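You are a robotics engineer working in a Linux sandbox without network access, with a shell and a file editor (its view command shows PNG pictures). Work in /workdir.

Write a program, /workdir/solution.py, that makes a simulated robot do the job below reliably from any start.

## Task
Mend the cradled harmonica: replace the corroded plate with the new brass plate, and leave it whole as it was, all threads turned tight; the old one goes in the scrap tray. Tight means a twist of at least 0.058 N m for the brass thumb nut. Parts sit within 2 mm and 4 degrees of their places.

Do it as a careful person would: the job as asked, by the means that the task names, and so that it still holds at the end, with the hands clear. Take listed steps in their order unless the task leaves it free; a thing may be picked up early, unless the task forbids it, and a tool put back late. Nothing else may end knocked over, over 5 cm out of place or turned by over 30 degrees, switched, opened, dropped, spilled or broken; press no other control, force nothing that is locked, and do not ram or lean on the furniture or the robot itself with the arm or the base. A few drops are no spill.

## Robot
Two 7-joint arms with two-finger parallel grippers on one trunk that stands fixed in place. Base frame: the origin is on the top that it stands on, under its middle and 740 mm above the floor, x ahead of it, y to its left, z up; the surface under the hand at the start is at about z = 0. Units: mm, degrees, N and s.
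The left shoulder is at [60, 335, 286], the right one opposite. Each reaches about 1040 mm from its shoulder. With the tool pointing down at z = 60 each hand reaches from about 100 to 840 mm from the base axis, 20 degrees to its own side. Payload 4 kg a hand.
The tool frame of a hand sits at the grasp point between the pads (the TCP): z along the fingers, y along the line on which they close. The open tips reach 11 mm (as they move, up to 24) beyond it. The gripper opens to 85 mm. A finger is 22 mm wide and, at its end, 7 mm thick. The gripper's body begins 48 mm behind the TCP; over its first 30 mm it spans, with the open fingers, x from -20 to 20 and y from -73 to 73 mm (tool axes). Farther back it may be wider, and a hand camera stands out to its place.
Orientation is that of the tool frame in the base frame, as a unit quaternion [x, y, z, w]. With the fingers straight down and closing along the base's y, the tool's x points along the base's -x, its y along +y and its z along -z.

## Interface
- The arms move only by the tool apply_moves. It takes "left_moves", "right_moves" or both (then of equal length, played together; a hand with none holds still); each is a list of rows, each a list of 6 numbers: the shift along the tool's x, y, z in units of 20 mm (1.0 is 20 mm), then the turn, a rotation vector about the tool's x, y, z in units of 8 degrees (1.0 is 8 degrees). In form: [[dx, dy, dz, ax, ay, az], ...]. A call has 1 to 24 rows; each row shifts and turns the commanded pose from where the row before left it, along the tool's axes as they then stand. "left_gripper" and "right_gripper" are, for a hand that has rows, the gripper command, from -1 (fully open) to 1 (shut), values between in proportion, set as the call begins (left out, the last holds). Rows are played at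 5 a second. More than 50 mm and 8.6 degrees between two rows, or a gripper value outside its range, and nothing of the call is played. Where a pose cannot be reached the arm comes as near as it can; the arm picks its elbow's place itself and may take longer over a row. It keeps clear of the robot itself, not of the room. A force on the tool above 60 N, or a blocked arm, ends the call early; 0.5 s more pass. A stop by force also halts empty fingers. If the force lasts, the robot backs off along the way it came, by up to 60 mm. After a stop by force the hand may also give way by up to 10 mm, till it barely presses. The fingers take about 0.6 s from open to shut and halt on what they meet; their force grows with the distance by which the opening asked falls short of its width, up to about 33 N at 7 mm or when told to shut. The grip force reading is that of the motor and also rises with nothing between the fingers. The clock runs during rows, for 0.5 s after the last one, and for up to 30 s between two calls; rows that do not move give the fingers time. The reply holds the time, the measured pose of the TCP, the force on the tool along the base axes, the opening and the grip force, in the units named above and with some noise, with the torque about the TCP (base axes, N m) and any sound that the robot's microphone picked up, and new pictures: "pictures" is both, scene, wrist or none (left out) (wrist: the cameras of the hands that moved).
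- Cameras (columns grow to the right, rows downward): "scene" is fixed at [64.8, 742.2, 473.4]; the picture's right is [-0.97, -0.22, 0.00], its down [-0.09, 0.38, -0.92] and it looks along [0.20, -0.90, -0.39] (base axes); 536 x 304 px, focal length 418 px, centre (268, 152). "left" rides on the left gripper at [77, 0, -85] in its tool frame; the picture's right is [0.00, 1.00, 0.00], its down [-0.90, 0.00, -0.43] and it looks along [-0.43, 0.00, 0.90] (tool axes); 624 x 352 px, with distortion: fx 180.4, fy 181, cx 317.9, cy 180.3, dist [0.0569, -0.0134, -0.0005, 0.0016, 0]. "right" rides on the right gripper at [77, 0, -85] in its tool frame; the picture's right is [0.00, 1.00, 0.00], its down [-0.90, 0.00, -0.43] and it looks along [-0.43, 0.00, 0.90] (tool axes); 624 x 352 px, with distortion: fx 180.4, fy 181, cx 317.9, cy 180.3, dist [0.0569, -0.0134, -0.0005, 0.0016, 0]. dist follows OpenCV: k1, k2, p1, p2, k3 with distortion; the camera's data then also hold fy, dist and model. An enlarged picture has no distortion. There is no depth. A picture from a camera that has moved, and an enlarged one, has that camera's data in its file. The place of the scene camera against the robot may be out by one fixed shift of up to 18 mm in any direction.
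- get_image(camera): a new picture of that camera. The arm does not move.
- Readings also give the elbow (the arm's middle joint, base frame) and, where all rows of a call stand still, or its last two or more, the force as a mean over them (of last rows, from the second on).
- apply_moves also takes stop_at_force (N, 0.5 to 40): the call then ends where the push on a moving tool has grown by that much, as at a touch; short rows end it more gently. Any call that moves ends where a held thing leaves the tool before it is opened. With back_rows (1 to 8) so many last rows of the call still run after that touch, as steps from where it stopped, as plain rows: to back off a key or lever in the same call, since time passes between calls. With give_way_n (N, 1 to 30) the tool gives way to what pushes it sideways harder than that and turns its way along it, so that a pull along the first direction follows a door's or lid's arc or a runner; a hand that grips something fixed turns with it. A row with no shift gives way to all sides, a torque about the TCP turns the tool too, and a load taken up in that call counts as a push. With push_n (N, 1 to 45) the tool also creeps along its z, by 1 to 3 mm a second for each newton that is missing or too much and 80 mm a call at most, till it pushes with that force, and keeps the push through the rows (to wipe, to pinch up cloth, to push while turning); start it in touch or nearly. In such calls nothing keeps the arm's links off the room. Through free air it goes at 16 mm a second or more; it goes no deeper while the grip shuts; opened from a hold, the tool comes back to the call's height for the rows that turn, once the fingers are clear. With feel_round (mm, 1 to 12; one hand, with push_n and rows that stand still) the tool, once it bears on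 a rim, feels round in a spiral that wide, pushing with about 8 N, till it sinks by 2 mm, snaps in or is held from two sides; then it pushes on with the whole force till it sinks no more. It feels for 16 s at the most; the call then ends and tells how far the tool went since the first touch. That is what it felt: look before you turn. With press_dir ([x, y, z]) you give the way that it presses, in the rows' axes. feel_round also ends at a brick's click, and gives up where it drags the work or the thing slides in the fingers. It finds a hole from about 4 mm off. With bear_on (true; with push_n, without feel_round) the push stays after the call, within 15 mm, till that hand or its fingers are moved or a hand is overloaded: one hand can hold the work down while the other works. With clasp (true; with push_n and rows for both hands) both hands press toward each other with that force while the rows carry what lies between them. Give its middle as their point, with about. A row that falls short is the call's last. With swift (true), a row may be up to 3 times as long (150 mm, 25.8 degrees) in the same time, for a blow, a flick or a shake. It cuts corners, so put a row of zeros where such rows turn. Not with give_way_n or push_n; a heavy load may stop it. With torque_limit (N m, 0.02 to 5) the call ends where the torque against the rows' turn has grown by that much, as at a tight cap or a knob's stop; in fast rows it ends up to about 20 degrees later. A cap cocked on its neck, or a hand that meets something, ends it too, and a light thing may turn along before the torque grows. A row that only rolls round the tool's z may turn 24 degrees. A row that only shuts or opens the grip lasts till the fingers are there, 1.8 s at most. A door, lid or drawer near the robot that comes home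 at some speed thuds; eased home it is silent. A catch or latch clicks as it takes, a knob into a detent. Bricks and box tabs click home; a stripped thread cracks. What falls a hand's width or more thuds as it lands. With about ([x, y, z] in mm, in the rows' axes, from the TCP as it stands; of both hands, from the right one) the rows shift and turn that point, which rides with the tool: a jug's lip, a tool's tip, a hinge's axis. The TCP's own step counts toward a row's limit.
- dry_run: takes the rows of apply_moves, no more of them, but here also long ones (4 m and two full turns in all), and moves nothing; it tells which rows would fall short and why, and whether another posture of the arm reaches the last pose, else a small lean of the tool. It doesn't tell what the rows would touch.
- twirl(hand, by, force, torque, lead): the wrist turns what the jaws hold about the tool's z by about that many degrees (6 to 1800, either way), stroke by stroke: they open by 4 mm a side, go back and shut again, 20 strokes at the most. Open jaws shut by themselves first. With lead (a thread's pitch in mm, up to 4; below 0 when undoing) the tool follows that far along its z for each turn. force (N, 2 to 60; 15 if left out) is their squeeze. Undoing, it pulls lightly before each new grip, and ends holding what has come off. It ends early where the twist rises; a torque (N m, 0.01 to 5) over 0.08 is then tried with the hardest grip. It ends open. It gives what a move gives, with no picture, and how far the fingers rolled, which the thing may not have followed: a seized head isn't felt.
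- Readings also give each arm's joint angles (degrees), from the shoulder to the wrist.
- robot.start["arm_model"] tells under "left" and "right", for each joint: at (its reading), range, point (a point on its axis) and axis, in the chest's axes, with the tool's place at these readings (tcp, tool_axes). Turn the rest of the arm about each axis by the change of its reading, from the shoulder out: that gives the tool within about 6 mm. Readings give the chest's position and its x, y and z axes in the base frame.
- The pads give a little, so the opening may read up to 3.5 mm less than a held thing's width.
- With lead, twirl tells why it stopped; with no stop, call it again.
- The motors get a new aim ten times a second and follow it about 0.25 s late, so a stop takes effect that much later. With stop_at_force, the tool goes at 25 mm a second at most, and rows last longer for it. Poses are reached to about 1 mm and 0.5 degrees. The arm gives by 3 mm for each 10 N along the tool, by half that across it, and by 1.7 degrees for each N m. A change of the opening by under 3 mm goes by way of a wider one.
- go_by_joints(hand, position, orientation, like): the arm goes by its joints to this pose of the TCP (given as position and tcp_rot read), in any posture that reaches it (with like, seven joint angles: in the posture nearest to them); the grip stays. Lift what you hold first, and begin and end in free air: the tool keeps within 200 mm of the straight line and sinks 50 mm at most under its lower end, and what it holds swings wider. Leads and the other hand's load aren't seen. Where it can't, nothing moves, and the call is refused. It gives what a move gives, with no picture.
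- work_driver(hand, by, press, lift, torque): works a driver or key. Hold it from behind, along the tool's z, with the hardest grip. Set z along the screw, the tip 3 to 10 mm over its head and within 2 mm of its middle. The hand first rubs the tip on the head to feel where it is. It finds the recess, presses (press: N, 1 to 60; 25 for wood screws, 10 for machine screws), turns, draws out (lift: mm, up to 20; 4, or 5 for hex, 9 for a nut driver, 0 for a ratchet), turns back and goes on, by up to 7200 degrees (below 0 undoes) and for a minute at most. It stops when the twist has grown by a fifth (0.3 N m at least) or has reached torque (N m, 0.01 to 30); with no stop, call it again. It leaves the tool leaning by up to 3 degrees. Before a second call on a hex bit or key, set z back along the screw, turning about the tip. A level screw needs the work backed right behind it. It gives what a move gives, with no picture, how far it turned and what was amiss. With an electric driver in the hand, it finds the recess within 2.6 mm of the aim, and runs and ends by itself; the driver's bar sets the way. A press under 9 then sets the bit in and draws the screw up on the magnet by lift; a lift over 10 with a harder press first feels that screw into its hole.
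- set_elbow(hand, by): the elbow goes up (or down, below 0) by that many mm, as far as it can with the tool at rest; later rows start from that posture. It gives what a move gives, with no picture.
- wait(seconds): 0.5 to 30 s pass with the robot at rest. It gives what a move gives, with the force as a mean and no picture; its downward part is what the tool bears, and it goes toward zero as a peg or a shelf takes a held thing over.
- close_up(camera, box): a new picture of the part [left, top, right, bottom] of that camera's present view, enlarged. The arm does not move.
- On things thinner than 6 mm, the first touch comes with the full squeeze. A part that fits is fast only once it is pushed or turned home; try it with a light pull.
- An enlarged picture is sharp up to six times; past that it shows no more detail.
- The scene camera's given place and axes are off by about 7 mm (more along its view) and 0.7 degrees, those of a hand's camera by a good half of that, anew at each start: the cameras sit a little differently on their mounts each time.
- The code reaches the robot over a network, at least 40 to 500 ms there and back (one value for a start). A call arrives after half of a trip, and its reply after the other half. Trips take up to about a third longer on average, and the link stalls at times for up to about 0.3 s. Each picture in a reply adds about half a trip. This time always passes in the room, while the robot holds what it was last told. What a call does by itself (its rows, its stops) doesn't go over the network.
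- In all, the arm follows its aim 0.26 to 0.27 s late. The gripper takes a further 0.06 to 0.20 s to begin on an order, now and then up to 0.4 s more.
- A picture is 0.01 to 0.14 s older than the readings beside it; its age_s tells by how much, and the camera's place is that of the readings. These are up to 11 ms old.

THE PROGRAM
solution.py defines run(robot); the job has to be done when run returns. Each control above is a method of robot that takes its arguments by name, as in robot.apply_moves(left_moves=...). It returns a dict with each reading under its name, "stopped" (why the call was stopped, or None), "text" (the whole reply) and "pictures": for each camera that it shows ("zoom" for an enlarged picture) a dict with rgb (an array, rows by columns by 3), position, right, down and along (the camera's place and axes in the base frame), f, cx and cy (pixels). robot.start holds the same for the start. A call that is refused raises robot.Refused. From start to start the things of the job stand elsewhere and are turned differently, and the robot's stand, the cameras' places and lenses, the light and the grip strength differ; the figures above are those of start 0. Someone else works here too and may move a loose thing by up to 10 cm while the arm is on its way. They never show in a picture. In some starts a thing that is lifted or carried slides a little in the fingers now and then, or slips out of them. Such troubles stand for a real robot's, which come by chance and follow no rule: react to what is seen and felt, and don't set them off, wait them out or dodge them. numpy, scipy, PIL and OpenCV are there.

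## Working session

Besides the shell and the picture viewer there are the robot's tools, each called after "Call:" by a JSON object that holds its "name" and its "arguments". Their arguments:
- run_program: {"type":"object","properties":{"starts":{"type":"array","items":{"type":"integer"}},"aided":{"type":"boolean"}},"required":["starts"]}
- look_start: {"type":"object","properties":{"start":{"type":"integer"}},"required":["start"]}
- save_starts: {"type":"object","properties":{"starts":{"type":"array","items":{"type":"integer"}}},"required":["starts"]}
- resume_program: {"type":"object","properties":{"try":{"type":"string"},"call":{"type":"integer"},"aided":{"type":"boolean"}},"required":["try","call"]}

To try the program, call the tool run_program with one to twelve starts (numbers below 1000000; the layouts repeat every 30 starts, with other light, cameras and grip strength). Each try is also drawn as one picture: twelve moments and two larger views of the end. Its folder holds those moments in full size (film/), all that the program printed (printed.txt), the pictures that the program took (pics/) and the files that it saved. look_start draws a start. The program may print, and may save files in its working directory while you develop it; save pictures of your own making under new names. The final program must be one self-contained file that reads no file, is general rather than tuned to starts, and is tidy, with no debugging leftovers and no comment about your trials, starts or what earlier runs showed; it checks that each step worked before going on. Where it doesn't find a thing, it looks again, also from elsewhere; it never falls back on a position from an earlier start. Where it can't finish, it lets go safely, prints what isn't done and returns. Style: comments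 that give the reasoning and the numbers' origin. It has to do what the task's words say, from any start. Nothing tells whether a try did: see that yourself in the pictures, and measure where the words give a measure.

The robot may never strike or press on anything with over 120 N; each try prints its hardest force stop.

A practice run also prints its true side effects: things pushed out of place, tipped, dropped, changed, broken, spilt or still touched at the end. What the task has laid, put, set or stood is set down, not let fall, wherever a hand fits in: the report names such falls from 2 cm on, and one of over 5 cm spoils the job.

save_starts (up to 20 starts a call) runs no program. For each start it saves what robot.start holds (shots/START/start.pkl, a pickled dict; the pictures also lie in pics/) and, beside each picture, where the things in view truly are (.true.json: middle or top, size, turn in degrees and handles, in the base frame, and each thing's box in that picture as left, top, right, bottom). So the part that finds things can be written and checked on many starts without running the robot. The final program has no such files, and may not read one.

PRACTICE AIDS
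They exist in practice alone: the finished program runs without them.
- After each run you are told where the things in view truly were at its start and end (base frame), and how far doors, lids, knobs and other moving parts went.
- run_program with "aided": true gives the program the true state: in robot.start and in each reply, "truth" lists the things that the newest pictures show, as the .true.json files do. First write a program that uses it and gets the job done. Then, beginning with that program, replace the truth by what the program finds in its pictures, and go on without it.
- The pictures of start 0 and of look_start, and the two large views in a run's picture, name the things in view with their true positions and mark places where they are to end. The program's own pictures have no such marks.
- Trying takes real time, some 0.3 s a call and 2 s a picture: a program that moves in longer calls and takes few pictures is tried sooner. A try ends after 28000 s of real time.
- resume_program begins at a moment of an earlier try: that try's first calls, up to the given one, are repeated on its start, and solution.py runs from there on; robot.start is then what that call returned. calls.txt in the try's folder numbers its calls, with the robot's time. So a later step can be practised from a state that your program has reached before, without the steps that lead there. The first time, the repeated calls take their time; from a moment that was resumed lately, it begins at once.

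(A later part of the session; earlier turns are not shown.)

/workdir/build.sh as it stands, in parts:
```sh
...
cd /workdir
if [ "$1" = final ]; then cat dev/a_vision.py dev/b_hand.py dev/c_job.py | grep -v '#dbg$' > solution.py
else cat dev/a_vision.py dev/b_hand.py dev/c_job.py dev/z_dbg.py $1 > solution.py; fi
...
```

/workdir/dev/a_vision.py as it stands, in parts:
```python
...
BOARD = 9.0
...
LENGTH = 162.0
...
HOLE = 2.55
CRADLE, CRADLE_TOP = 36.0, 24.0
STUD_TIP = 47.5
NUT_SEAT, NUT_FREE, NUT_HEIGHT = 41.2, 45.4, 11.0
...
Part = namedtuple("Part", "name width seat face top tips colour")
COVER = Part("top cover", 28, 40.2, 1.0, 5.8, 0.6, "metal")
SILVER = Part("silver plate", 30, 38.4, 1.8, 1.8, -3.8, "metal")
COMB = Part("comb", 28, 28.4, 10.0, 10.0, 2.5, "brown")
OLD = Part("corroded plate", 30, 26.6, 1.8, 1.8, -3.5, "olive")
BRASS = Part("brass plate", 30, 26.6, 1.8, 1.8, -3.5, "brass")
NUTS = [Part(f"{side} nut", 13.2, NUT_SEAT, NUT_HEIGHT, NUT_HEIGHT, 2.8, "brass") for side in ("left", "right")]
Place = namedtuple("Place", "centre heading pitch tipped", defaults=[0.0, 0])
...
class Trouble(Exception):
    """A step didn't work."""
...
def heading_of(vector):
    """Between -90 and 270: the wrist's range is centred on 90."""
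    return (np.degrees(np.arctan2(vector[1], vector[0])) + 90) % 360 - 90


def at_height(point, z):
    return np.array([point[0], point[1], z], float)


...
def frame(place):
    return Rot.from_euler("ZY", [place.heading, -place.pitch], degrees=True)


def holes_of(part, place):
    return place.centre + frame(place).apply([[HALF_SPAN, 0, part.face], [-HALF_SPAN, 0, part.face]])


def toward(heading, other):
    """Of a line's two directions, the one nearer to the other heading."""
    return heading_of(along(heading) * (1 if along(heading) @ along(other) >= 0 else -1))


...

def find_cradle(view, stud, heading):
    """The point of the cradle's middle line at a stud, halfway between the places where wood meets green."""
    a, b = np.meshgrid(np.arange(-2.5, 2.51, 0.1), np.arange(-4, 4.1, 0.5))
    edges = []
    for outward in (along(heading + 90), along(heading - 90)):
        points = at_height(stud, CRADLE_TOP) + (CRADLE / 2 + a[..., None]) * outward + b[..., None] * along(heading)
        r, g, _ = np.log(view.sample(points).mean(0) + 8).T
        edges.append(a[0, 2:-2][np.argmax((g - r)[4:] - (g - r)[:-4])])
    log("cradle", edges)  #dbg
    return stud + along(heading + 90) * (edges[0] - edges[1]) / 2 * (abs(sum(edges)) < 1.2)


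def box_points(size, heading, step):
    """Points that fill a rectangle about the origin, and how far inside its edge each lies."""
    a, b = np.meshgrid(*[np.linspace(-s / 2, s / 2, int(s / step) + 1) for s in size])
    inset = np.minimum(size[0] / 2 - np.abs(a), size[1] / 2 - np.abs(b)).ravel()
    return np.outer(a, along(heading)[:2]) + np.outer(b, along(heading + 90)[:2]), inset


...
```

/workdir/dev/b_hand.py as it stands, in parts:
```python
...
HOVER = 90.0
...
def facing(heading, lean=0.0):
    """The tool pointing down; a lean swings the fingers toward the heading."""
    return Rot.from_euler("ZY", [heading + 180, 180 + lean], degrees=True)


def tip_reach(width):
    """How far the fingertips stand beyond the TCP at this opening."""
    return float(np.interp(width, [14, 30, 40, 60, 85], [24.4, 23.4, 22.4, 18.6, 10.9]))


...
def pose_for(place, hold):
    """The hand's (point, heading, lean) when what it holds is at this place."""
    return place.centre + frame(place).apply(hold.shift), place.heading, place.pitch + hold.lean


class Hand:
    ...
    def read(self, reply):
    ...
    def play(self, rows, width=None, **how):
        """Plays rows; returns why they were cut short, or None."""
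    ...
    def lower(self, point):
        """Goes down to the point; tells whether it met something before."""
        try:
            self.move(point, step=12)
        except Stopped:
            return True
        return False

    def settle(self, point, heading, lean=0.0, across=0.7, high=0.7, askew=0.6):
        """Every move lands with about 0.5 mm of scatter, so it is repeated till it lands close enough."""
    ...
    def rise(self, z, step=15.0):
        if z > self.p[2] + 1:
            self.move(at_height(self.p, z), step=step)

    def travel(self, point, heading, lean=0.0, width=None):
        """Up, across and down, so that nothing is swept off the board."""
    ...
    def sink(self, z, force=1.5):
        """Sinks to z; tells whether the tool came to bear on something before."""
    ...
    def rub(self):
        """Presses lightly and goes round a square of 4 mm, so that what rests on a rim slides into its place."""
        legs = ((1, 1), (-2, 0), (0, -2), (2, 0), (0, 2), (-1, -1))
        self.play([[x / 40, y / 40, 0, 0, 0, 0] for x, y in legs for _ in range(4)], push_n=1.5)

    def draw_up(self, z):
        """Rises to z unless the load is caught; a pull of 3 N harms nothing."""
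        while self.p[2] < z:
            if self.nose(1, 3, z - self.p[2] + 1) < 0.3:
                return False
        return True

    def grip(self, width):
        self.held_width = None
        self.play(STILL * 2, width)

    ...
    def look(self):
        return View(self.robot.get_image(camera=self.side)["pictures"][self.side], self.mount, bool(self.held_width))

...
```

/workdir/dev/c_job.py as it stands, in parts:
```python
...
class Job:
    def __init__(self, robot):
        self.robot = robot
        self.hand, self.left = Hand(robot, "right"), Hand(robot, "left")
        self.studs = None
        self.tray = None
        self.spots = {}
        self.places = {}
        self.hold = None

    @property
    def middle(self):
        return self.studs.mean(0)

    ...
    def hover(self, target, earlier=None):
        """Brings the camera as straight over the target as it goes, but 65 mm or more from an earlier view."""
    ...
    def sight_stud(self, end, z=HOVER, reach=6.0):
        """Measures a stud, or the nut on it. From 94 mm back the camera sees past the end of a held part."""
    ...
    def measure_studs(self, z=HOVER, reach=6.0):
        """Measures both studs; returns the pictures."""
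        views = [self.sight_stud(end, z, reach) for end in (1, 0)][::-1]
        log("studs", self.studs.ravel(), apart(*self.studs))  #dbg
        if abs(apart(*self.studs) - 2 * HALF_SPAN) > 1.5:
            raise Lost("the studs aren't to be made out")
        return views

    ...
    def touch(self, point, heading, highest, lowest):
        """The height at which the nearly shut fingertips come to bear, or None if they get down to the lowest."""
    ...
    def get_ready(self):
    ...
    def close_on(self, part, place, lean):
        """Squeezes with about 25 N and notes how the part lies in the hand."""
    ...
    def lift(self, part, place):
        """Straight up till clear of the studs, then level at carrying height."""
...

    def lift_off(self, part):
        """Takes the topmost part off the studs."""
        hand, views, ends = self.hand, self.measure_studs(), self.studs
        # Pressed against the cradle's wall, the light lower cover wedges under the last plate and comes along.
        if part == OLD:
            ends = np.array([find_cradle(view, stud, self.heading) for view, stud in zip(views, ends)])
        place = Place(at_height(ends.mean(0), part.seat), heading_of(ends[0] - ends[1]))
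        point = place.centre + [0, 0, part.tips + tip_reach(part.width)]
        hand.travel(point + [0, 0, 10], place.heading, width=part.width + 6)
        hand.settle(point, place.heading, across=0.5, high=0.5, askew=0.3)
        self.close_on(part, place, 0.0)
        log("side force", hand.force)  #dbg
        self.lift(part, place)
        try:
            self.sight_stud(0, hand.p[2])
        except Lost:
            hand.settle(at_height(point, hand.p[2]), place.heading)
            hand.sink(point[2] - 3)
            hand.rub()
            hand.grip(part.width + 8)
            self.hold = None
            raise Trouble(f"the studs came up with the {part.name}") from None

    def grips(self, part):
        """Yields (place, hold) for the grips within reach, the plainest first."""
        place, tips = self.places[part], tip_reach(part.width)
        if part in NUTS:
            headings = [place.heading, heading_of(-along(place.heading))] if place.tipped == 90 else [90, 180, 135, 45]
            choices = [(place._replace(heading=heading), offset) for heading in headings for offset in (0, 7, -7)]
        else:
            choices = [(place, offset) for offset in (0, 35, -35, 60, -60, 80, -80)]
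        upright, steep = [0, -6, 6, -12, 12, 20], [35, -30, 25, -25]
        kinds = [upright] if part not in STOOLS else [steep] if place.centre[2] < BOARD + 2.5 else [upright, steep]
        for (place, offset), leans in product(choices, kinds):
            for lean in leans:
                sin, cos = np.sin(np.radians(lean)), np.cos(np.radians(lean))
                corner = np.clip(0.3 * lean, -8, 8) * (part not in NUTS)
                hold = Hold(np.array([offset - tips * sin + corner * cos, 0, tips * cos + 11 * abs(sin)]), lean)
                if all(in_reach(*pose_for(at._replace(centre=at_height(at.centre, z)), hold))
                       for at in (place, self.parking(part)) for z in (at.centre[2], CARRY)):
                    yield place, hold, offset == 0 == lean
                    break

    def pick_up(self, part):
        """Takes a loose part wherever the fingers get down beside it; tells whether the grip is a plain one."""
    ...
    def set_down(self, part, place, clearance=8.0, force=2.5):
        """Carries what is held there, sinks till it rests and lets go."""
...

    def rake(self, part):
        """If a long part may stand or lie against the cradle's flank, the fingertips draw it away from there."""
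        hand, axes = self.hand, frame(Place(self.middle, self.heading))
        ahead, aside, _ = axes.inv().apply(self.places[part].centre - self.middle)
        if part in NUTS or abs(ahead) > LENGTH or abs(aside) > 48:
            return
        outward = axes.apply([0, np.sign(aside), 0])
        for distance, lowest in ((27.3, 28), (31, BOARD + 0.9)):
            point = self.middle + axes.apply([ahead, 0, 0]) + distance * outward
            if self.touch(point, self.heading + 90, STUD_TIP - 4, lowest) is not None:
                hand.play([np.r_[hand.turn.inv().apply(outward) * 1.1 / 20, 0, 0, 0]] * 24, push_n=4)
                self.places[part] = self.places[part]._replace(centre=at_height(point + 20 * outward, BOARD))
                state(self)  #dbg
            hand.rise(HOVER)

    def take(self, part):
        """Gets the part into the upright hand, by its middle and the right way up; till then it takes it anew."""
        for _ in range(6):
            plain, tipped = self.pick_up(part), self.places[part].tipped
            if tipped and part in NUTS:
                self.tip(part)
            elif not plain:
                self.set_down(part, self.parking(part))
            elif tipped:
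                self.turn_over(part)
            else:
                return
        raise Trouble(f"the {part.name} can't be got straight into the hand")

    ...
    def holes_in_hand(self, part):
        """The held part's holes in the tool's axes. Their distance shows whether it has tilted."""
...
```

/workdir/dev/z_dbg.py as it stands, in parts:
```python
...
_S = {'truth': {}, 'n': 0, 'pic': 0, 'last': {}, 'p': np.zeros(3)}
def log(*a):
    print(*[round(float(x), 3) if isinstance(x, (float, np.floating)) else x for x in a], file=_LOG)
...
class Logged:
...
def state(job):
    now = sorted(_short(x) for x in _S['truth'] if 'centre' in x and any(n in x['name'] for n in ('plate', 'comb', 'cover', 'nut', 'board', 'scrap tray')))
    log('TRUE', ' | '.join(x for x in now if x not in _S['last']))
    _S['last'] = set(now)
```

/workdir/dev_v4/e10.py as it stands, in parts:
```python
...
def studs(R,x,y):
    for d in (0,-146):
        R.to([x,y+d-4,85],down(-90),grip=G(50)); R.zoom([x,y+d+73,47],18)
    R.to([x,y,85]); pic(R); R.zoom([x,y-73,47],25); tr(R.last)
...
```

```bash
cd /workdir && python3 - <<'E'
s=open('dev/a_vision.py').read()
a=s.index("def find_cradle("); b=s.index("def box_points(")
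s=s[:a]+s[b:]
s=s.replace("CRADLE, CRADLE_TOP = 36.0, 24.0\n","")
s=s.replace('OLD = Part("corroded plate", 30, 26.6, 1.8, 1.8, -3.5, "olive")','OLD = Part("corroded plate", 30, 26.6, 1.8, 1.8, -1.7, "olive")')
open('dev/a_vision.py','w').write(s)

s=open('dev/b_hand.py').read()
old='''    def draw_up(self, z):'''
new='''    def sweep(self, way):
        """Slides the fingertips along what they rest on; gives up at a force that would move the board."""
        goal = self.p + way
        for _ in range(12):
            rest = at_height(goal - self.p, 0)
            if np.linalg.norm(rest) < 2 or np.hypot(*self.force[:2]) > 3:
                return
            row = self.turn.inv().apply(rest) / max(np.linalg.norm(rest) / 12, 1) / (20 * 4)
            self.play([[*row, 0, 0, 0]] * 4, push_n=1, press_dir=self.turn.inv().apply([0, 0, -1]).tolist())

    def draw_up(self, z):'''
assert s.count(old)==1
s=s.replace(old,new)
open('dev/b_hand.py','w').write(s)

s=open('dev/c_job.py').read()
old=s[s.index("    def lift_off(self, part):"):s.index("    def grips(self, part):")]
new='''    def lift_off(self, part):
        """Takes the topmost part off the studs."""
        hand = self.hand
        self.measure_studs()
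        place = Place(at_height(self.middle, part.seat), self.heading)
        point = place.centre - facing(place.heading).apply([0, self.skew, part.tips + tip_reach(part.width)])
        hand.travel(point + [0, 0, 10], place.heading, width=part.width + 6)
        hand.settle(point, place.heading, across=0.5, high=0.3, askew=0.3)
        self.close_on(part, place, 0.0)
        log("side force", hand.force)  #dbg
        self.lift(part, place)
        # The fingers centre what they hold, so its holes show what sideways error the camera has left.
        with suppress(Trouble):
            self.skew = self.holes_in_hand(part)[:, 1].mean()
        try:
            self.sight_stud(0, hand.p[2])
        except Lost:
            hand.settle(at_height(point, hand.p[2]), place.heading)
            hand.sink(point[2] - 3)
            hand.rub()
            hand.grip(part.width + 8)
            self.hold = None
            raise Trouble(f"the studs came up with the {part.name}") from None

'''
s=s.replace(old,new)
s=s.replace("        self.hold = None\n\n    @property\n    def middle","        self.hold = None\n        self.skew = 0.0\n\n    @property\n    def middle")
old=s[s.index("    def rake(self, part):"):s.index("    def take(self, part):")]
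new='''    def rake(self, part, side=1):
        """A long part that may stand or lie against the cradle is pushed away from it, slantwise by one end."""
        hand, place, axes = self.hand, self.places[part], frame(Place(self.middle, self.heading))
        ahead, aside, _ = axes.inv().apply(place.centre - self.middle)
        if part in NUTS or abs(ahead) > LENGTH or abs(aside) > 48:
            return
        forward, outward = axes.apply(np.diag(np.copysign(1, [ahead, side * aside, 0]))[:2])
        end = min(holes_of(part, place), key=lambda hole: hole @ forward)
        start = end - 35 * forward + max(31 - (end - self.middle) @ outward, 0) * outward
        self.touch(start, heading_of(outward * np.sign(-outward[0])), STUD_TIP - 4, -4)
        hand.sweep(35 * forward)
        hand.sweep(30 * forward + 35 * outward)
        state(self)  #dbg
        hand.rise(HOVER)

'''
s=s.replace(old,new)
open('dev/c_job.py','w').write(s)
E
grep -n "self.skew" dev/c_job.py
cat > dev/x9.py <<'E'

def truth_of(job, key):
    job.hand.look()
    return [x for x in _S['truth'] if key in x['name'] and 'centre' in x]
KEY = {COVER: 'top cover', SILVER: 'silver', COMB: 'comb', OLD: 'corroded', BRASS: 'brass plate'}
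def rel(job, t):
    return '%s y%d t%d' % (np.round(np.subtract(t['centre'], at_height(job.middle, 0))).astype(int).tolist(), t['yaw'], t['tilt'])
def run(robot):
    robot = Logged(robot)
    job = Job(robot); hand = job.hand
    rng = np.random.default_rng(int(abs(robot.start['right_position'][0] * 10)))
    job.get_ready()
    part = BRASS
    try:
        for k in range(4):
            job.take(part) if k == 0 else job.pick_up(part)
            job.set_down(part, Place(at_height(job.middle + [35.5, rng.uniform(-15, 15), 0], BOARD), 90), 12)
            hand.rise(HOVER)
            a = rel(job, truth_of(job, KEY[part])[0])
            job.rake(part)
            job.hover(job.middle + [40, 0, 0])
            t = truth_of(job, KEY[part])[0]
            print(a, '->', rel(job, t), truth_of(job, 'repair board')[0]['centre'])
            job.places[part] = Place(at_height(t['centre'], BOARD), toward(t['yaw'], 90))
            if abs(t['centre'][0] - job.middle[0]) < 42: break
    except Trouble as t:
        print('FAILED', t)
E
python3 - <<'E'
s=open('/workdir/dev/x9.py').read()
# drop from a low height instead of setting down (the finger doesn't fit between)
s=s.replace("""            job.set_down(part, Place(at_height(job.middle + [35.5, rng.uniform(-15, 15), 0], BOARD), 90), 12)
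""","""            goal = Place(at_height(job.middle + [36.5, rng.uniform(-15, 15), 0], 50), 90)
            hand.rise(pose_for(goal, job.hold)[0][2] + 6)
            hand.travel(*pose_for(goal._replace(centre=goal.centre + [0, 0, 6]), job.hold))
            hand.lower(pose_for(goal._replace(centre=at_height(goal.centre, 30)), job.hold)[0])
            hand.grip(hand.width + 4); job.hold = None
            job.places[part] = goal._replace(centre=at_height(goal.centre, BOARD))
""")
s=s.replace("    part = BRASS\n","    part = BRASS\n    job.places[COMB] = job.spots[COMB]\n    job.locate = (lambda f: lambda p: True if p == COMB else f(p))(job.locate)\n")
open('/workdir/dev/x9.py','w').write(s)
E
./build.sh dev/x9.py
```

```text
23:        self.skew = 0.0
323:        point = place.centre - facing(place.heading).apply([0, self.skew, part.tips + tip_reach(part.width)])
331:            self.skew = self.holes_in_hand(part)[:, 1].mean()
built
```

Call:
{"name": "run_program", "arguments": {"starts": [26,28], "aided": true}}

```text
start 26: the program ran to its end; ended at 108 s after 70 calls; force stops 0; side effects: harp new is still touched; harp nut1 is still touched; picture: runs/040_start26/film.png
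truly, at the start (base frame, mm): brass plate middle [212.0, -120.0, 18.0], turned -90.0 degrees; wooden comb middle [217.0, 95.0, 33.0], turned -90.0 degrees; silver plate middle [217.0, 95.0, 39.0], turned -90.0 degrees; top cover middle [217.0, 95.0, 43.0], turned -90.0 degrees; brass thumb nut middle [217.0, 168.0, 47.0], turned -90.0 degrees; brass thumb nut middle [217.0, 22.0, 47.0], turned -90.0 degrees; corroded plate middle [217.0, 95.0, 28.0], turned -90.0 degrees; harp scrap top [317.0, -115.0, 13.0], turned -90.0 degrees; harmonica leaflet middle [487.0, -25.0, 133.0], turned -92.0 degrees; scrap tray middle [317.0, -115.0, 19.0], turned -90.0 degrees; blue plug middle [459.0, -278.0, 6.0], turned -90.0 degrees; blue plug middle [459.0, -323.0, 6.0], turned -90.0 degrees; blue patch lead middle [362.0, -301.0, 3.0]; repair board middle [262.0, 95.0, 13.0], turned -90.0 degrees; red plug middle [459.0, 469.0, 6.0], turned -90.0 degrees; red patch lead middle [362.0, 492.0, 3.0]
truly, at the end (base frame, mm): brass plate middle [236.0, 5.0, 56.0], turned -90.0 degrees; wooden comb middle [217.0, 96.0, 33.0], turned -90.0 degrees; silver plate middle [217.0, 96.0, 39.0], turned -90.0 degrees; top cover middle [217.0, 96.0, 43.0], turned -90.0 degrees; brass thumb nut middle [217.0, 169.0, 47.0], turned -90.0 degrees; brass thumb nut middle [217.0, 23.0, 47.0], turned -90.0 degrees; corroded plate middle [217.0, 96.0, 28.0], turned -90.0 degrees; harp scrap top [317.0, -115.0, 13.0], turned -90.0 degrees; lower cover middle [217.0, 96.0, 34.0], turned -90.0 degrees; repair board middle [262.0, 95.0, 13.0], turned -90.0 degrees; scrap tray middle [317.0, -115.0, 19.0], turned -90.0 degrees; harmonica leaflet middle [487.0, -25.0, 133.0], turned -92.0 degrees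; trackball ball middle [191.0, -289.0, 31.0], turned 71.0 degrees; small white dish middle [191.0, -289.0, 10.0], turned -109.0 degrees; red t-shirt middle [347.0, 683.0, 48.0]; white tub middle [325.0, 675.0, 43.0], turned -90.0 degrees
FAILED a move was stopped (stopped in row 6 (right hand): the force on the tool changed by as much as was asked; the commanded pose now lies on the row's line, as far along as the tool got)

start 28: the program ran to its end; ended at 123 s after 71 calls; force stops 0; side effects: harp new is still touched; picture: runs/040_start28/film.png
truly, at the start (base frame, mm): brass plate middle [212.0, -70.0, 18.0], turned -90.0 degrees; wooden comb middle [217.0, 145.0, 33.0], turned -90.0 degrees; silver plate middle [217.0, 145.0, 39.0], turned -90.0 degrees; top cover middle [217.0, 145.0, 43.0], turned -90.0 degrees; brass thumb nut middle [217.0, 218.0, 47.0], turned -90.0 degrees; brass thumb nut middle [217.0, 72.0, 47.0], turned -90.0 degrees; corroded plate middle [217.0, 145.0, 28.0], turned -90.0 degrees; harp scrap top [317.0, -65.0, 13.0], turned -90.0 degrees; scrap tray middle [317.0, -65.0, 19.0], turned -90.0 degrees; red plug middle [459.0, 519.0, 6.0], turned -90.0 degrees; red plug middle [459.0, 564.0, 6.0], turned -90.0 degrees; harmonica leaflet middle [513.0, 195.0, 133.0], turned -83.0 degrees; red patch lead middle [362.0, 542.0, 3.0]; blue plug middle [459.0, -228.0, 6.0], turned -90.0 degrees; repair board middle [262.0, 145.0, 13.0], turned -90.0 degrees; lower cover middle [217.0, 145.0, 34.0], turned -90.0 degrees
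truly, at the end (base frame, mm): brass plate middle [234.0, 54.0, 54.0], turned -90.0 degrees; wooden comb middle [217.0, 147.0, 33.0], turned -90.0 degrees; silver plate middle [217.0, 147.0, 39.0], turned -90.0 degrees; top cover middle [217.0, 147.0, 43.0], turned -90.0 degrees; brass thumb nut middle [217.0, 220.0, 47.0], turned -90.0 degrees; brass thumb nut middle [217.0, 74.0, 47.0], turned -90.0 degrees; corroded plate middle [217.0, 147.0, 28.0], turned -90.0 degrees; harp scrap top [317.0, -64.0, 13.0], turned -90.0 degrees; lower cover middle [217.0, 147.0, 34.0], turned -90.0 degrees; repair board middle [262.0, 146.0, 13.0], turned -90.0 degrees; scrap tray middle [317.0, -64.0, 19.0], turned -90.0 degrees; harmonica leaflet middle [513.0, 195.0, 133.0], turned -83.0 degrees; red t-shirt middle [347.0, 733.0, 48.0]; blue patch lead middle [362.0, -251.0, 3.0]; red patch lead middle [362.0, 542.0, 3.0]; white tub middle [325.0, 725.0, 43.0], turned -90.0 degrees
FAILED a move was stopped (stopped in row 6 (right hand): the force on the tool changed by as much as was asked; the commanded pose now lies on the row's line, as far along as the tool got)
```

```bash
cd /workdir && ls && cat build.sh && wc -l dev/*.py && cat dev/x9.py
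```

```text
__pycache__
build.sh
crop.py
dev
dev_v1
dev_v2
dev_v3
dev_v4
lg.sh
mont.py
pics
runs
shots
solution.py
start0
truths.py
#!/bin/bash
cd /workdir
if [ "$1" = final ]; then cat dev/a_vision.py dev/b_hand.py dev/c_job.py | grep -v '#dbg$' > solution.py
else cat dev/a_vision.py dev/b_hand.py dev/c_job.py dev/z_dbg.py $1 > solution.py; fi
python3 -m py_compile solution.py && echo built
   400 dev/a_vision.py
   229 dev/b_hand.py
   737 dev/c_job.py
    21 dev/e1.py
   112 dev/e10.py
    43 dev/e11.py
    23 dev/e12.py
    20 dev/e13.py
    29 dev/e2.py
    19 dev/e3.py
    14 dev/e4.py
    15 dev/e5.py
    10 dev/e6.py
    21 dev/e7.py
    19 dev/e8.py
    20 dev/e9.py
    37 dev/lib0.py
   107 dev/lib1.py
    73 dev/lib2.py
     5 dev/load.py
    20 dev/t1.py
    12 dev/t2.py
    13 dev/t3.py
    94 dev/vis.py
    49 dev/x1.py
    69 dev/x2.py
    41 dev/x3.py
    41 dev/x4.py
    45 dev/x5.py
    46 dev/x6.py
    15 dev/x7.py
    41 dev/x8.py
    34 dev/x9.py
    41 dev/z_dbg.py
  2515 total

def truth_of(job, key):
    job.hand.look()
    return [x for x in _S['truth'] if key in x['name'] and 'centre' in x]
KEY = {COVER: 'top cover', SILVER: 'silver', COMB: 'comb', OLD: 'corroded', BRASS: 'brass plate'}
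def rel(job, t):
    return '%s y%d t%d' % (np.round(np.subtract(t['centre'], at_height(job.middle, 0))).astype(int).tolist(), t['yaw'], t['tilt'])
def run(robot):
    robot = Logged(robot)
    job = Job(robot); hand = job.hand
    rng = np.random.default_rng(int(abs(robot.start['right_position'][0] * 10)))
    job.get_ready()
    part = BRASS
    job.places[COMB] = job.spots[COMB]
    job.locate = (lambda f: lambda p: True if p == COMB else f(p))(job.locate)
    try:
        for k in range(4):
            job.take(part) if k == 0 else job.pick_up(part)
            goal = Place(at_height(job.middle + [36.5, rng.uniform(-15, 15), 0], 50), 90)
            hand.rise(pose_for(goal, job.hold)[0][2] + 6)
            hand.travel(*pose_for(goal._replace(centre=goal.centre + [0, 0, 6]), job.hold))
            hand.lower(pose_for(goal._replace(centre=at_height(goal.centre, 30)), job.hold)[0])
            hand.grip(hand.width + 4); job.hold = None
            job.places[part] = goal._replace(centre=at_height(goal.centre, BOARD))
            hand.rise(HOVER)
            a = rel(job, truth_of(job, KEY[part])[0])
            job.rake(part)
            job.hover(job.middle + [40, 0, 0])
            t = truth_of(job, KEY[part])[0]
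            print(a, '->', rel(job, t), truth_of(job, 'repair board')[0]['centre'])
            job.places[part] = Place(at_height(t['centre'], BOARD), toward(t['yaw'], 90))
            if abs(t['centre'][0] - job.middle[0]) < 42: break
    except Trouble as t:
        print('FAILED', t)
```

```bash
cd /workdir && cat dev/a_vision.py
```

```text
"""Mends the cradled harmonica with the right hand and its camera.

Lengths are in mm and angles in degrees, in the base frame. A heading is the
direction in the table's plane in which the tool's x, and so the camera's side
of the hand, points; for a long part it is the direction of its red dot.
"""
from collections import namedtuple
from contextlib import suppress
from functools import partial
from itertools import islice, product

import cv2
import numpy as np
from scipy.optimize import least_squares
from scipy.spatial.transform import Rotation as Rot

BOARD = 9.0
RAIL = 17.0
LENGTH = 162.0
HALF_SPAN = 73.0
HOLE = 2.55
STUD_TIP = 47.5
NUT_SEAT, NUT_FREE, NUT_HEIGHT = 41.2, 45.4, 11.0
NUT_RINGS = (2.25, 6.6)
BOSS_RING = (4.2,)
STUD_RINGS = (1.0, 2.0)
TRAY = (200.0, 70.0)
CARRY = 52.5

Part = namedtuple("Part", "name width seat face top tips colour")
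COVER = Part("top cover", 28, 40.2, 1.0, 5.8, 0.6, "metal")
SILVER = Part("silver plate", 30, 38.4, 1.8, 1.8, -3.8, "metal")
COMB = Part("comb", 28, 28.4, 10.0, 10.0, 2.5, "brown")
OLD = Part("corroded plate", 30, 26.6, 1.8, 1.8, -1.7, "olive")
BRASS = Part("brass plate", 30, 26.6, 1.8, 1.8, -3.5, "brass")
NUTS = [Part(f"{side} nut", 13.2, NUT_SEAT, NUT_HEIGHT, NUT_HEIGHT, 2.8, "brass") for side in ("left", "right")]

Place = namedtuple("Place", "centre heading pitch tipped", defaults=[0.0, 0])
Hold = namedtuple("Hold", "shift lean")


class Trouble(Exception):
    """A step didn't work."""


class Lost(Trouble):
    """The harmonica isn't where it was taken to be."""


class Stopped(Trouble):
    """A move didn't get to its end."""


class Slipped(Trouble):
    """The hand no longer holds what it took."""


def along(heading):
    return np.array([np.cos(np.radians(heading)), np.sin(np.radians(heading)), 0.0])


def heading_of(vector):
    """Between -90 and 270: the wrist's range is centred on 90."""
    return (np.degrees(np.arctan2(vector[1], vector[0])) + 90) % 360 - 90


def at_height(point, z):
    return np.array([point[0], point[1], z], float)


def apart(a, b):
    return float(np.hypot(a[0] - b[0], a[1] - b[1]))


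def frame(place):
    return Rot.from_euler("ZY", [place.heading, -place.pitch], degrees=True)


def holes_of(part, place):
    return place.centre + frame(place).apply([[HALF_SPAN, 0, part.face], [-HALF_SPAN, 0, part.face]])


def toward(heading, other):
    """Of a line's two directions, the one nearer to the other heading."""
    return heading_of(along(heading) * (1 if along(heading) @ along(other) >= 0 else -1))


# ---------------------------------------------------------------- seeing

class View:
    """One picture, with the camera's place corrected by the error of its mount."""

    def __init__(self, picture, mount, laden=False):
        self.picture, self.laden = picture, laden
        self.rgb = np.asarray(picture["rgb"], np.float32)
        self.lens = np.array([picture["f"], picture.get("fy", picture["f"])])
        self.centre = np.array([picture["cx"], picture["cy"]])
        self.dist = picture.get("dist", np.zeros(5))
        self.remount(mount)

    def remount(self, mount):
        axes = np.array([self.picture[k] for k in ("right", "down", "along")], float).T
        self.eye = np.array(self.picture["position"], float) + axes @ mount[:3]
        self.axes = axes @ Rot.from_rotvec(np.radians(mount[3:])).as_matrix()

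    def slopes(self, points):
        q = (np.asarray(points, float) - self.eye) @ self.axes
        depth = np.maximum(q[..., 2], 1e-3)
        return np.clip(q[..., 0] / depth, -2, 2), np.clip(q[..., 1] / depth, -1.2, 1.2)

    def pixels(self, points):
        x, y = self.slopes(points)
        k1, k2, p1, p2, k3 = self.dist
        r = x * x + y * y
        gain = 1 + r * (k1 + r * (k2 + r * k3))
        u = x * gain + 2 * p1 * x * y + p2 * (r + 2 * x * x)
        v = y * gain + 2 * p2 * x * y + p1 * (r + 2 * y * y)
        return np.stack([u, v], -1) * self.lens + self.centre

    def sample(self, points):
        uv = self.pixels(points).astype(np.float32)
        image = cv2.remap(self.rgb, uv[..., 0], uv[..., 1], cv2.INTER_CUBIC, borderMode=cv2.BORDER_REPLICATE)
        return np.maximum(image, 0)

    def shows(self, points):
        """Whether the points are in the picture and clear of the wedge that the fingers fill."""
        uv = self.pixels(points)
        x, y = self.slopes(points)
        fingers = (y > 0.12) & (np.abs(x) < 0.45 + 1.3 * (y - 0.12))
        load = self.laden & (np.abs(x) < 0.19) & (y > -0.62)
        return (uv > 0).all(-1) & (uv < np.array(self.rgb.shape[1::-1]) - 1).all(-1) & ~fingers & ~load

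    def slide(self, point, z):
        """The point at another height on the same line of sight."""
        return self.eye + (point - self.eye) * (z - self.eye[2]) / (point[2] - self.eye[2])


def level_grid(centre, half, res):
    steps = np.arange(-int(half / res), int(half / res) + 1) * res
    x, y = np.meshgrid(steps, steps)
    return np.asarray(centre, float) + np.stack([x, y, 0 * x], -1)


def colours(image):
    """Sorts pixels by the ratios of their channels, which shade and exposure hardly change."""
    r, g, b = np.moveaxis(np.log(image + 8), -1, 0)
    green, red = g - r > 0.1, g - r < -0.62
    brass = (b - g < -0.62) & ~red & ~green
    return {"green": green, "red": red, "brass": brass,
            "metal": ~green & (g - r > -0.25) & (b - g > -0.42),
            "brown": ~green & ~brass & (g - r > -0.75),
            "olive": ~red & (b - g < -0.4) & (g < np.log(130))}


def edge_field(image, blur, faint):
    """Edge directions as doubled angles, so that light on dark and dark on light count alike."""
    level = cv2.GaussianBlur(np.log(image + 20), (0, 0), blur)
    gx, gy = (cv2.Sobel(level, cv2.CV_32F, dx, 1 - dx, scale=1 / 8) for dx in (1, 0))
    power = (gx * gx + gy * gy).sum(-1) + faint ** 2
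    return (gx * gx - gy * gy).sum(-1) / power, (2 * gx * gy).sum(-1) / power


def gather(image, points, weights):
    """For each pixel, the weighted mean of the image at these offsets from it."""
    half = np.ceil(np.abs(points).max(0)).astype(int) + 1
    kernel = np.zeros((2 * half[1] + 1, 2 * half[0] + 1), np.float32)
    at = np.round(points + half).astype(int)
    np.add.at(kernel, (at[:, 1], at[:, 0]), weights / len(points))
    return cv2.filter2D(image.astype(np.float32), -1, kernel, borderType=cv2.BORDER_CONSTANT)


def edge_match(field, points, normals):
    """For each pixel, how well (-1 to 1) the edges round it follow an outline."""
    return gather(field[0], points, np.cos(2 * normals)) + gather(field[1], points, np.sin(2 * normals))


FINE = 0.15
TURN = np.arange(72) * np.pi / 36
SPOKES = np.stack([np.cos(TURN), np.sin(TURN), 0 * TURN], -1)


def fit_ring(view, centre, radius):
    """The middle of the circle through the steepest place on each spoke, outliers weighted down."""
    steps = np.arange(-0.65, 0.66, 0.04)
    rows = np.c_[SPOKES[:, :2], np.ones(len(TURN))]
    for _ in range(2):
        level = np.sqrt(view.sample(centre + SPOKES[:, None] * (radius + steps)[None, :, None]) + 5)
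        level = cv2.GaussianBlur(level, (0, 0), 2, sigmaY=0.6)
        slope = np.linalg.norm(cv2.Sobel(level, -1, 1, 0), axis=-1)[:, 5:-5]
        found = steps[5:-5][slope.argmax(1)]
        trust = np.minimum(slope.max(1) / (np.median(slope.max(1)) + 1e-6), 1)
        fit = np.zeros(3)
        for width in (0.4, 0.25, 0.15, 0.1):
            weight = trust / (1 + ((found - rows @ fit) / width) ** 2)
            fit = np.linalg.lstsq(rows * weight[:, None], found * weight, rcond=None)[0]
        centre = centre + [fit[0], fit[1], 0]
    return centre


def ring_map(view, guess, radii, reach, margin):
    """A fine grid round the guess, its edges, and how well circles about each of its points fit."""
    grid = level_grid(guess, reach + margin, FINE)
    field = edge_field(view.sample(grid), 0.2 / FINE, 0.12 * FINE)
    score = np.mean([edge_match(field, SPOKES[:, :2] * r / FINE, TURN) for r in radii], 0)
    score[np.linalg.norm(grid - guess, axis=-1) > reach] = -1
    return grid, field, score


def find_ring(radii, view, guesses, reach):
    """The middle of level, concentric circles near one of the guesses, or None."""
    best, middle = 0.6, None
    for guess in guesses:
        grid, _, score = ring_map(view, guess, radii, reach, max(radii) + 1)
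        if score.max() > best:
            best, middle = score.max(), grid[np.unravel_index(score.argmax(), score.shape)]
    log("ring", radii, "score %.2f" % best, "at", middle, "from", guesses[0])  #dbg
    return None if middle is None else fit_ring(view, middle, radii[0])


def find_hole(part, view, guesses, reach):
    """The middle of the hole in one end of the part near one of the guesses, or None.

    The red dot and the spots of rust are just as round, so the part's end has to fit as well:
    the hole lies on the middle line, 8 mm from the end.
    """
    t, end, flank = np.linspace(-0.85, 0.85, 20), LENGTH / 2 - HALF_SPAN, 0.5j * part.width
    turns = np.radians(np.arange(0, 360, 2))[:, None]
    rim = np.r_[end + t * flank, t * end + flank, t * end - flank] * np.exp(1j * turns) / FINE
    normals = 2 * (turns + np.repeat([0, np.pi / 2, np.pi / 2], len(t)))
    best, middle = 0.72, None
    for guess in guesses:
        grid, field, ring = ring_map(view, guess, [HOLE], reach, 18)
        for at in peaks(grid, ring, 4, 3):
            on = (np.rint(at[0] + rim.imag).astype(int), np.rint(at[1] + rim.real).astype(int))
            if ring[at] > 0.5:
                score = (ring[at] + (field[0][on] * np.cos(normals) + field[1][on] * np.sin(normals)).mean(1).max()) / 2
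                if score > best:
                    best, middle = score, grid[at]
    log("hole", "score %.2f" % best, "at", middle, "from", guesses[0])  #dbg
    return None if middle is None else fit_ring(view, middle, HOLE)


def crossing(first, a, second, b):
    """Where the lines of sight to a and b meet, or None if they pass more than 1 mm apart."""
    u, v = a - first.eye, b - second.eye
    s, t = np.linalg.lstsq(np.c_[u, -v], second.eye - first.eye, rcond=None)[0]
    point = first.eye + s * u
    return point if np.linalg.norm(point - second.eye - t * v) < 1 else None


def redness(view, hole, outward):
    """How much redder than the rest the reddest 3 mm patch at this end of a part is, the hole left out."""
    a, b = np.meshgrid(np.arange(-22, 6, 0.5), np.arange(-12, 12, 0.5))
    points = hole + a[..., None] * along(outward) + b[..., None] * along(outward + 90)
    r, g, _ = np.moveaxis(np.log(view.sample(points) + 8), -1, 0)
    return float(cv2.blur((r - g - np.median(r - g)) * (np.hypot(a, b) > 4), (6, 6)).max())


def box_points(size, heading, step):
    """Points that fill a rectangle about the origin, and how far inside its edge each lies."""
    a, b = np.meshgrid(*[np.linspace(-s / 2, s / 2, int(s / step) + 1) for s in size])
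    inset = np.minimum(size[0] / 2 - np.abs(a), size[1] / 2 - np.abs(b)).ravel()
    return np.outer(a, along(heading)[:2]) + np.outer(b, along(heading + 90)[:2]), inset


def outline(size, heading):
    """Points on a rectangle's sides, with their normals; the ends count as much as the flanks."""
    t = np.linspace(-0.45, 0.45, 30)
    u, v = along(heading)[:2] * size[0], along(heading + 90)[:2] * size[1]
    points = [np.outer(t, u) + v / 2, np.outer(t, u) - v / 2, np.outer(t, v) + u / 2, np.outer(t, v) - u / 2]
    return np.vstack(points), np.radians(heading + np.repeat([90, 90, 0, 0], len(t)))


def score_boxes(view, near, reach, size, colour, headings, res):
    """For each point of a grid, the best heading of the rectangle there and its score (up to 1)."""
    grid = level_grid(near, reach + size[0] / 2 + 12, res)
    image, seen = view.sample(grid), view.shows(grid)
    field = [part * seen for part in edge_field(image, 1.2, 0.03 * res)]
    match = np.where(seen, colours(image)[colour], 0.4)
    best, turn = np.full(seen.shape, -1.0), np.zeros(seen.shape)
    for heading in headings:
        points, inset = box_points(np.add(size, 16), heading, res)
        inside, outside = inset > 10, inset < 5
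        contrast = inside / inside.mean() - outside / outside.mean()
        edge, normals = outline(size, heading)
        score = 0.6 * gather(match, points / res, contrast) + 0.4 * edge_match(field, edge / res, normals)
        turn[score > best] = heading
        best = np.maximum(best, score)
    best[np.linalg.norm(grid - near, axis=-1) > reach] = -1
    return grid, turn, best


def peaks(grid, score, count, gap):
    """Indices of the highest scores, at least the gap apart."""
    score = score.copy()
    for _ in range(count):
        at = np.unravel_index(score.argmax(), score.shape)
        score[np.linalg.norm(grid - grid[at], axis=-1) < gap] = -np.inf
        yield at


def refine_box(view, guess, heights, size, colour, res=1.2):
    """The best fit of the rectangle within 9 mm and 4 degrees of the guess, as (score, place)."""
    fits = []
    for z in heights:
        grid, turn, score = score_boxes(view, view.slide(guess.centre, z), 9, size, colour,
                                        guess.heading + np.arange(-4, 5), res)
        at, = peaks(grid, score, 1, 0)
        fits.append((score[at], Place(grid[at], turn[at] % 180)))
    return max(fits, key=lambda fit: fit[0])


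def find_boxes(view, near, reach, heights, size, colour, count):
    """The likeliest places of a level rectangle of this size and colour, as (score, place), best first."""
    grid, turn, score = score_boxes(view, at_height(near, np.mean(heights)), reach, size, colour,
                                    np.arange(0, 180, 5), 3.0)
    found = [refine_box(view, Place(grid[at], turn[at]), heights, size, colour) for at in peaks(grid, score, count, 20)]
    log("boxes", colour, [("%.2f" % s, p.centre, float(p.heading)) for s, p in found])  #dbg
    return sorted(found, key=lambda fit: -fit[0])


def tray_is_at(view, tray):
    """Whether it is red 6 mm inside, and not red 6 mm outside, each side of the tray that is in sight."""
    for margin in (-12, 12):
        edge, _ = outline(np.add(TRAY, margin), tray.heading)
        points = (tray.centre + np.c_[edge, np.zeros(len(edge))]).reshape(4, -1, 3)
        seen = view.shows(points)
        wrong = (colours(view.sample(points))["red"] != (margin < 0)) & seen
        log("tray sides", margin, wrong.sum(1), seen.sum(1))  #dbg
        if (wrong.sum(1) > 0.3 * seen.sum(1) + 2).any():
            return False
    return True


def find_nuts(view, near, reach, count):
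    """The likeliest places of a nut: a brass patch of its size with an edge all round."""
    res = 0.7
    grid = level_grid(near, reach + 15, res)
    image, seen = view.sample(grid), view.shows(grid)
    kinds = colours(image)
    match = (0.7 * kinds["brass"] + 0.3 * ~kinds["green"]) * seen
    field = [part * seen for part in edge_field(image, 1.2, 0.03 * res)]
    ring = SPOKES[:, :2] / res
    score = gather(match, ring * 4.5, 1.0) - gather(match, ring * 11, 1.0) + 0.5 * edge_match(field, ring * 7, TURN)
    score[np.linalg.norm(grid - near, axis=-1) > reach] = -1
    log("nuts", [("%.2f" % score[at], grid[at]) for at in peaks(grid, score, count, 12)])  #dbg
    return [grid[at] for at in peaks(grid, score, count, 12)]


def find_lying_nut(view, guess, reach):
    """The place of a nut that lies on its side on the board, heading the way its boss points, or None.

    From above it shows as a barrel of 8 by 14 mm with a boss of 3 by 8 mm.
    """
    res = 0.4
    grid = level_grid(view.slide(guess, BOARD + 7), reach + 14, res)
    kinds = colours(view.sample(grid))
    match = 0.5 * kinds["brass"] + 0.5 * ~kinds["green"]
    a, b = (axis.ravel() for axis in np.mgrid[-6.4:9.6:res, -9.2:9.3:res])
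    inside = ((np.abs(a) < 4) & (np.abs(b) < 6.9)) | ((a > 0) & (a < 7.2) & (np.abs(b) < 4))
    contrast = inside / inside.mean() - ~inside / (~inside).mean()
    best, place = 0.72, None
    for heading in range(-90, 270, 5):
        score = gather(match, (np.outer(a, along(heading)) + np.outer(b, along(heading + 90)))[:, :2] / res, contrast)
        at, = peaks(grid, score, 1, 0)
        if score[at] > best:
            best, place = score[at], Place(at_height(grid[at], BOARD), heading, tipped=90)
    log("lying %.2f" % best, place)  #dbg
    return place


class FreeRoom:
    """A map of the bare, green board, from which places to put things are handed out."""
    RES = 1.5

    def __init__(self, view, centre):
        self.grid = level_grid(at_height(centre, BOARD), 250, self.RES)
        self.free = colours(view.sample(self.grid))["green"] & view.shows(self.grid)

    def crowding(self, sizes, heading, margin):
        shapes = [box_points(np.add(size, margin), heading, self.RES)[0] / self.RES for size in sizes]
        return sum(1 - gather(self.free, shape, 1.0) for shape in shapes)

    def claim(self, near, heading, sizes):
        """A place near the given one where all these concentric rectangles are free, roomy if it can be."""
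        options = []
        for turn in (0, 90):
            crowded = self.crowding(sizes, heading + turn, 0)
            cost = (np.linalg.norm(self.grid - near, axis=-1) + turn / 3 + 8000 * crowded
                    + 200 * self.crowding(sizes, heading + turn, 16))
            at = np.unravel_index(cost.argmin(), cost.shape)
            options.append((cost[at], crowded[at], Place(self.grid[at], heading + turn)))
        _, crowded, place = min(options, key=lambda option: option[0])
        log("claim", place, crowded)  #dbg
        if crowded > 0.03:
            raise Trouble("there is no room on the board to put the parts down")
        inside = np.abs(frame(place).inv().apply((self.grid - place.centre).reshape(-1, 3))[:, :2])
        for size in sizes:
            self.free &= ~(inside < np.divide(size, 2)).all(1).reshape(self.free.shape)
        return place
```

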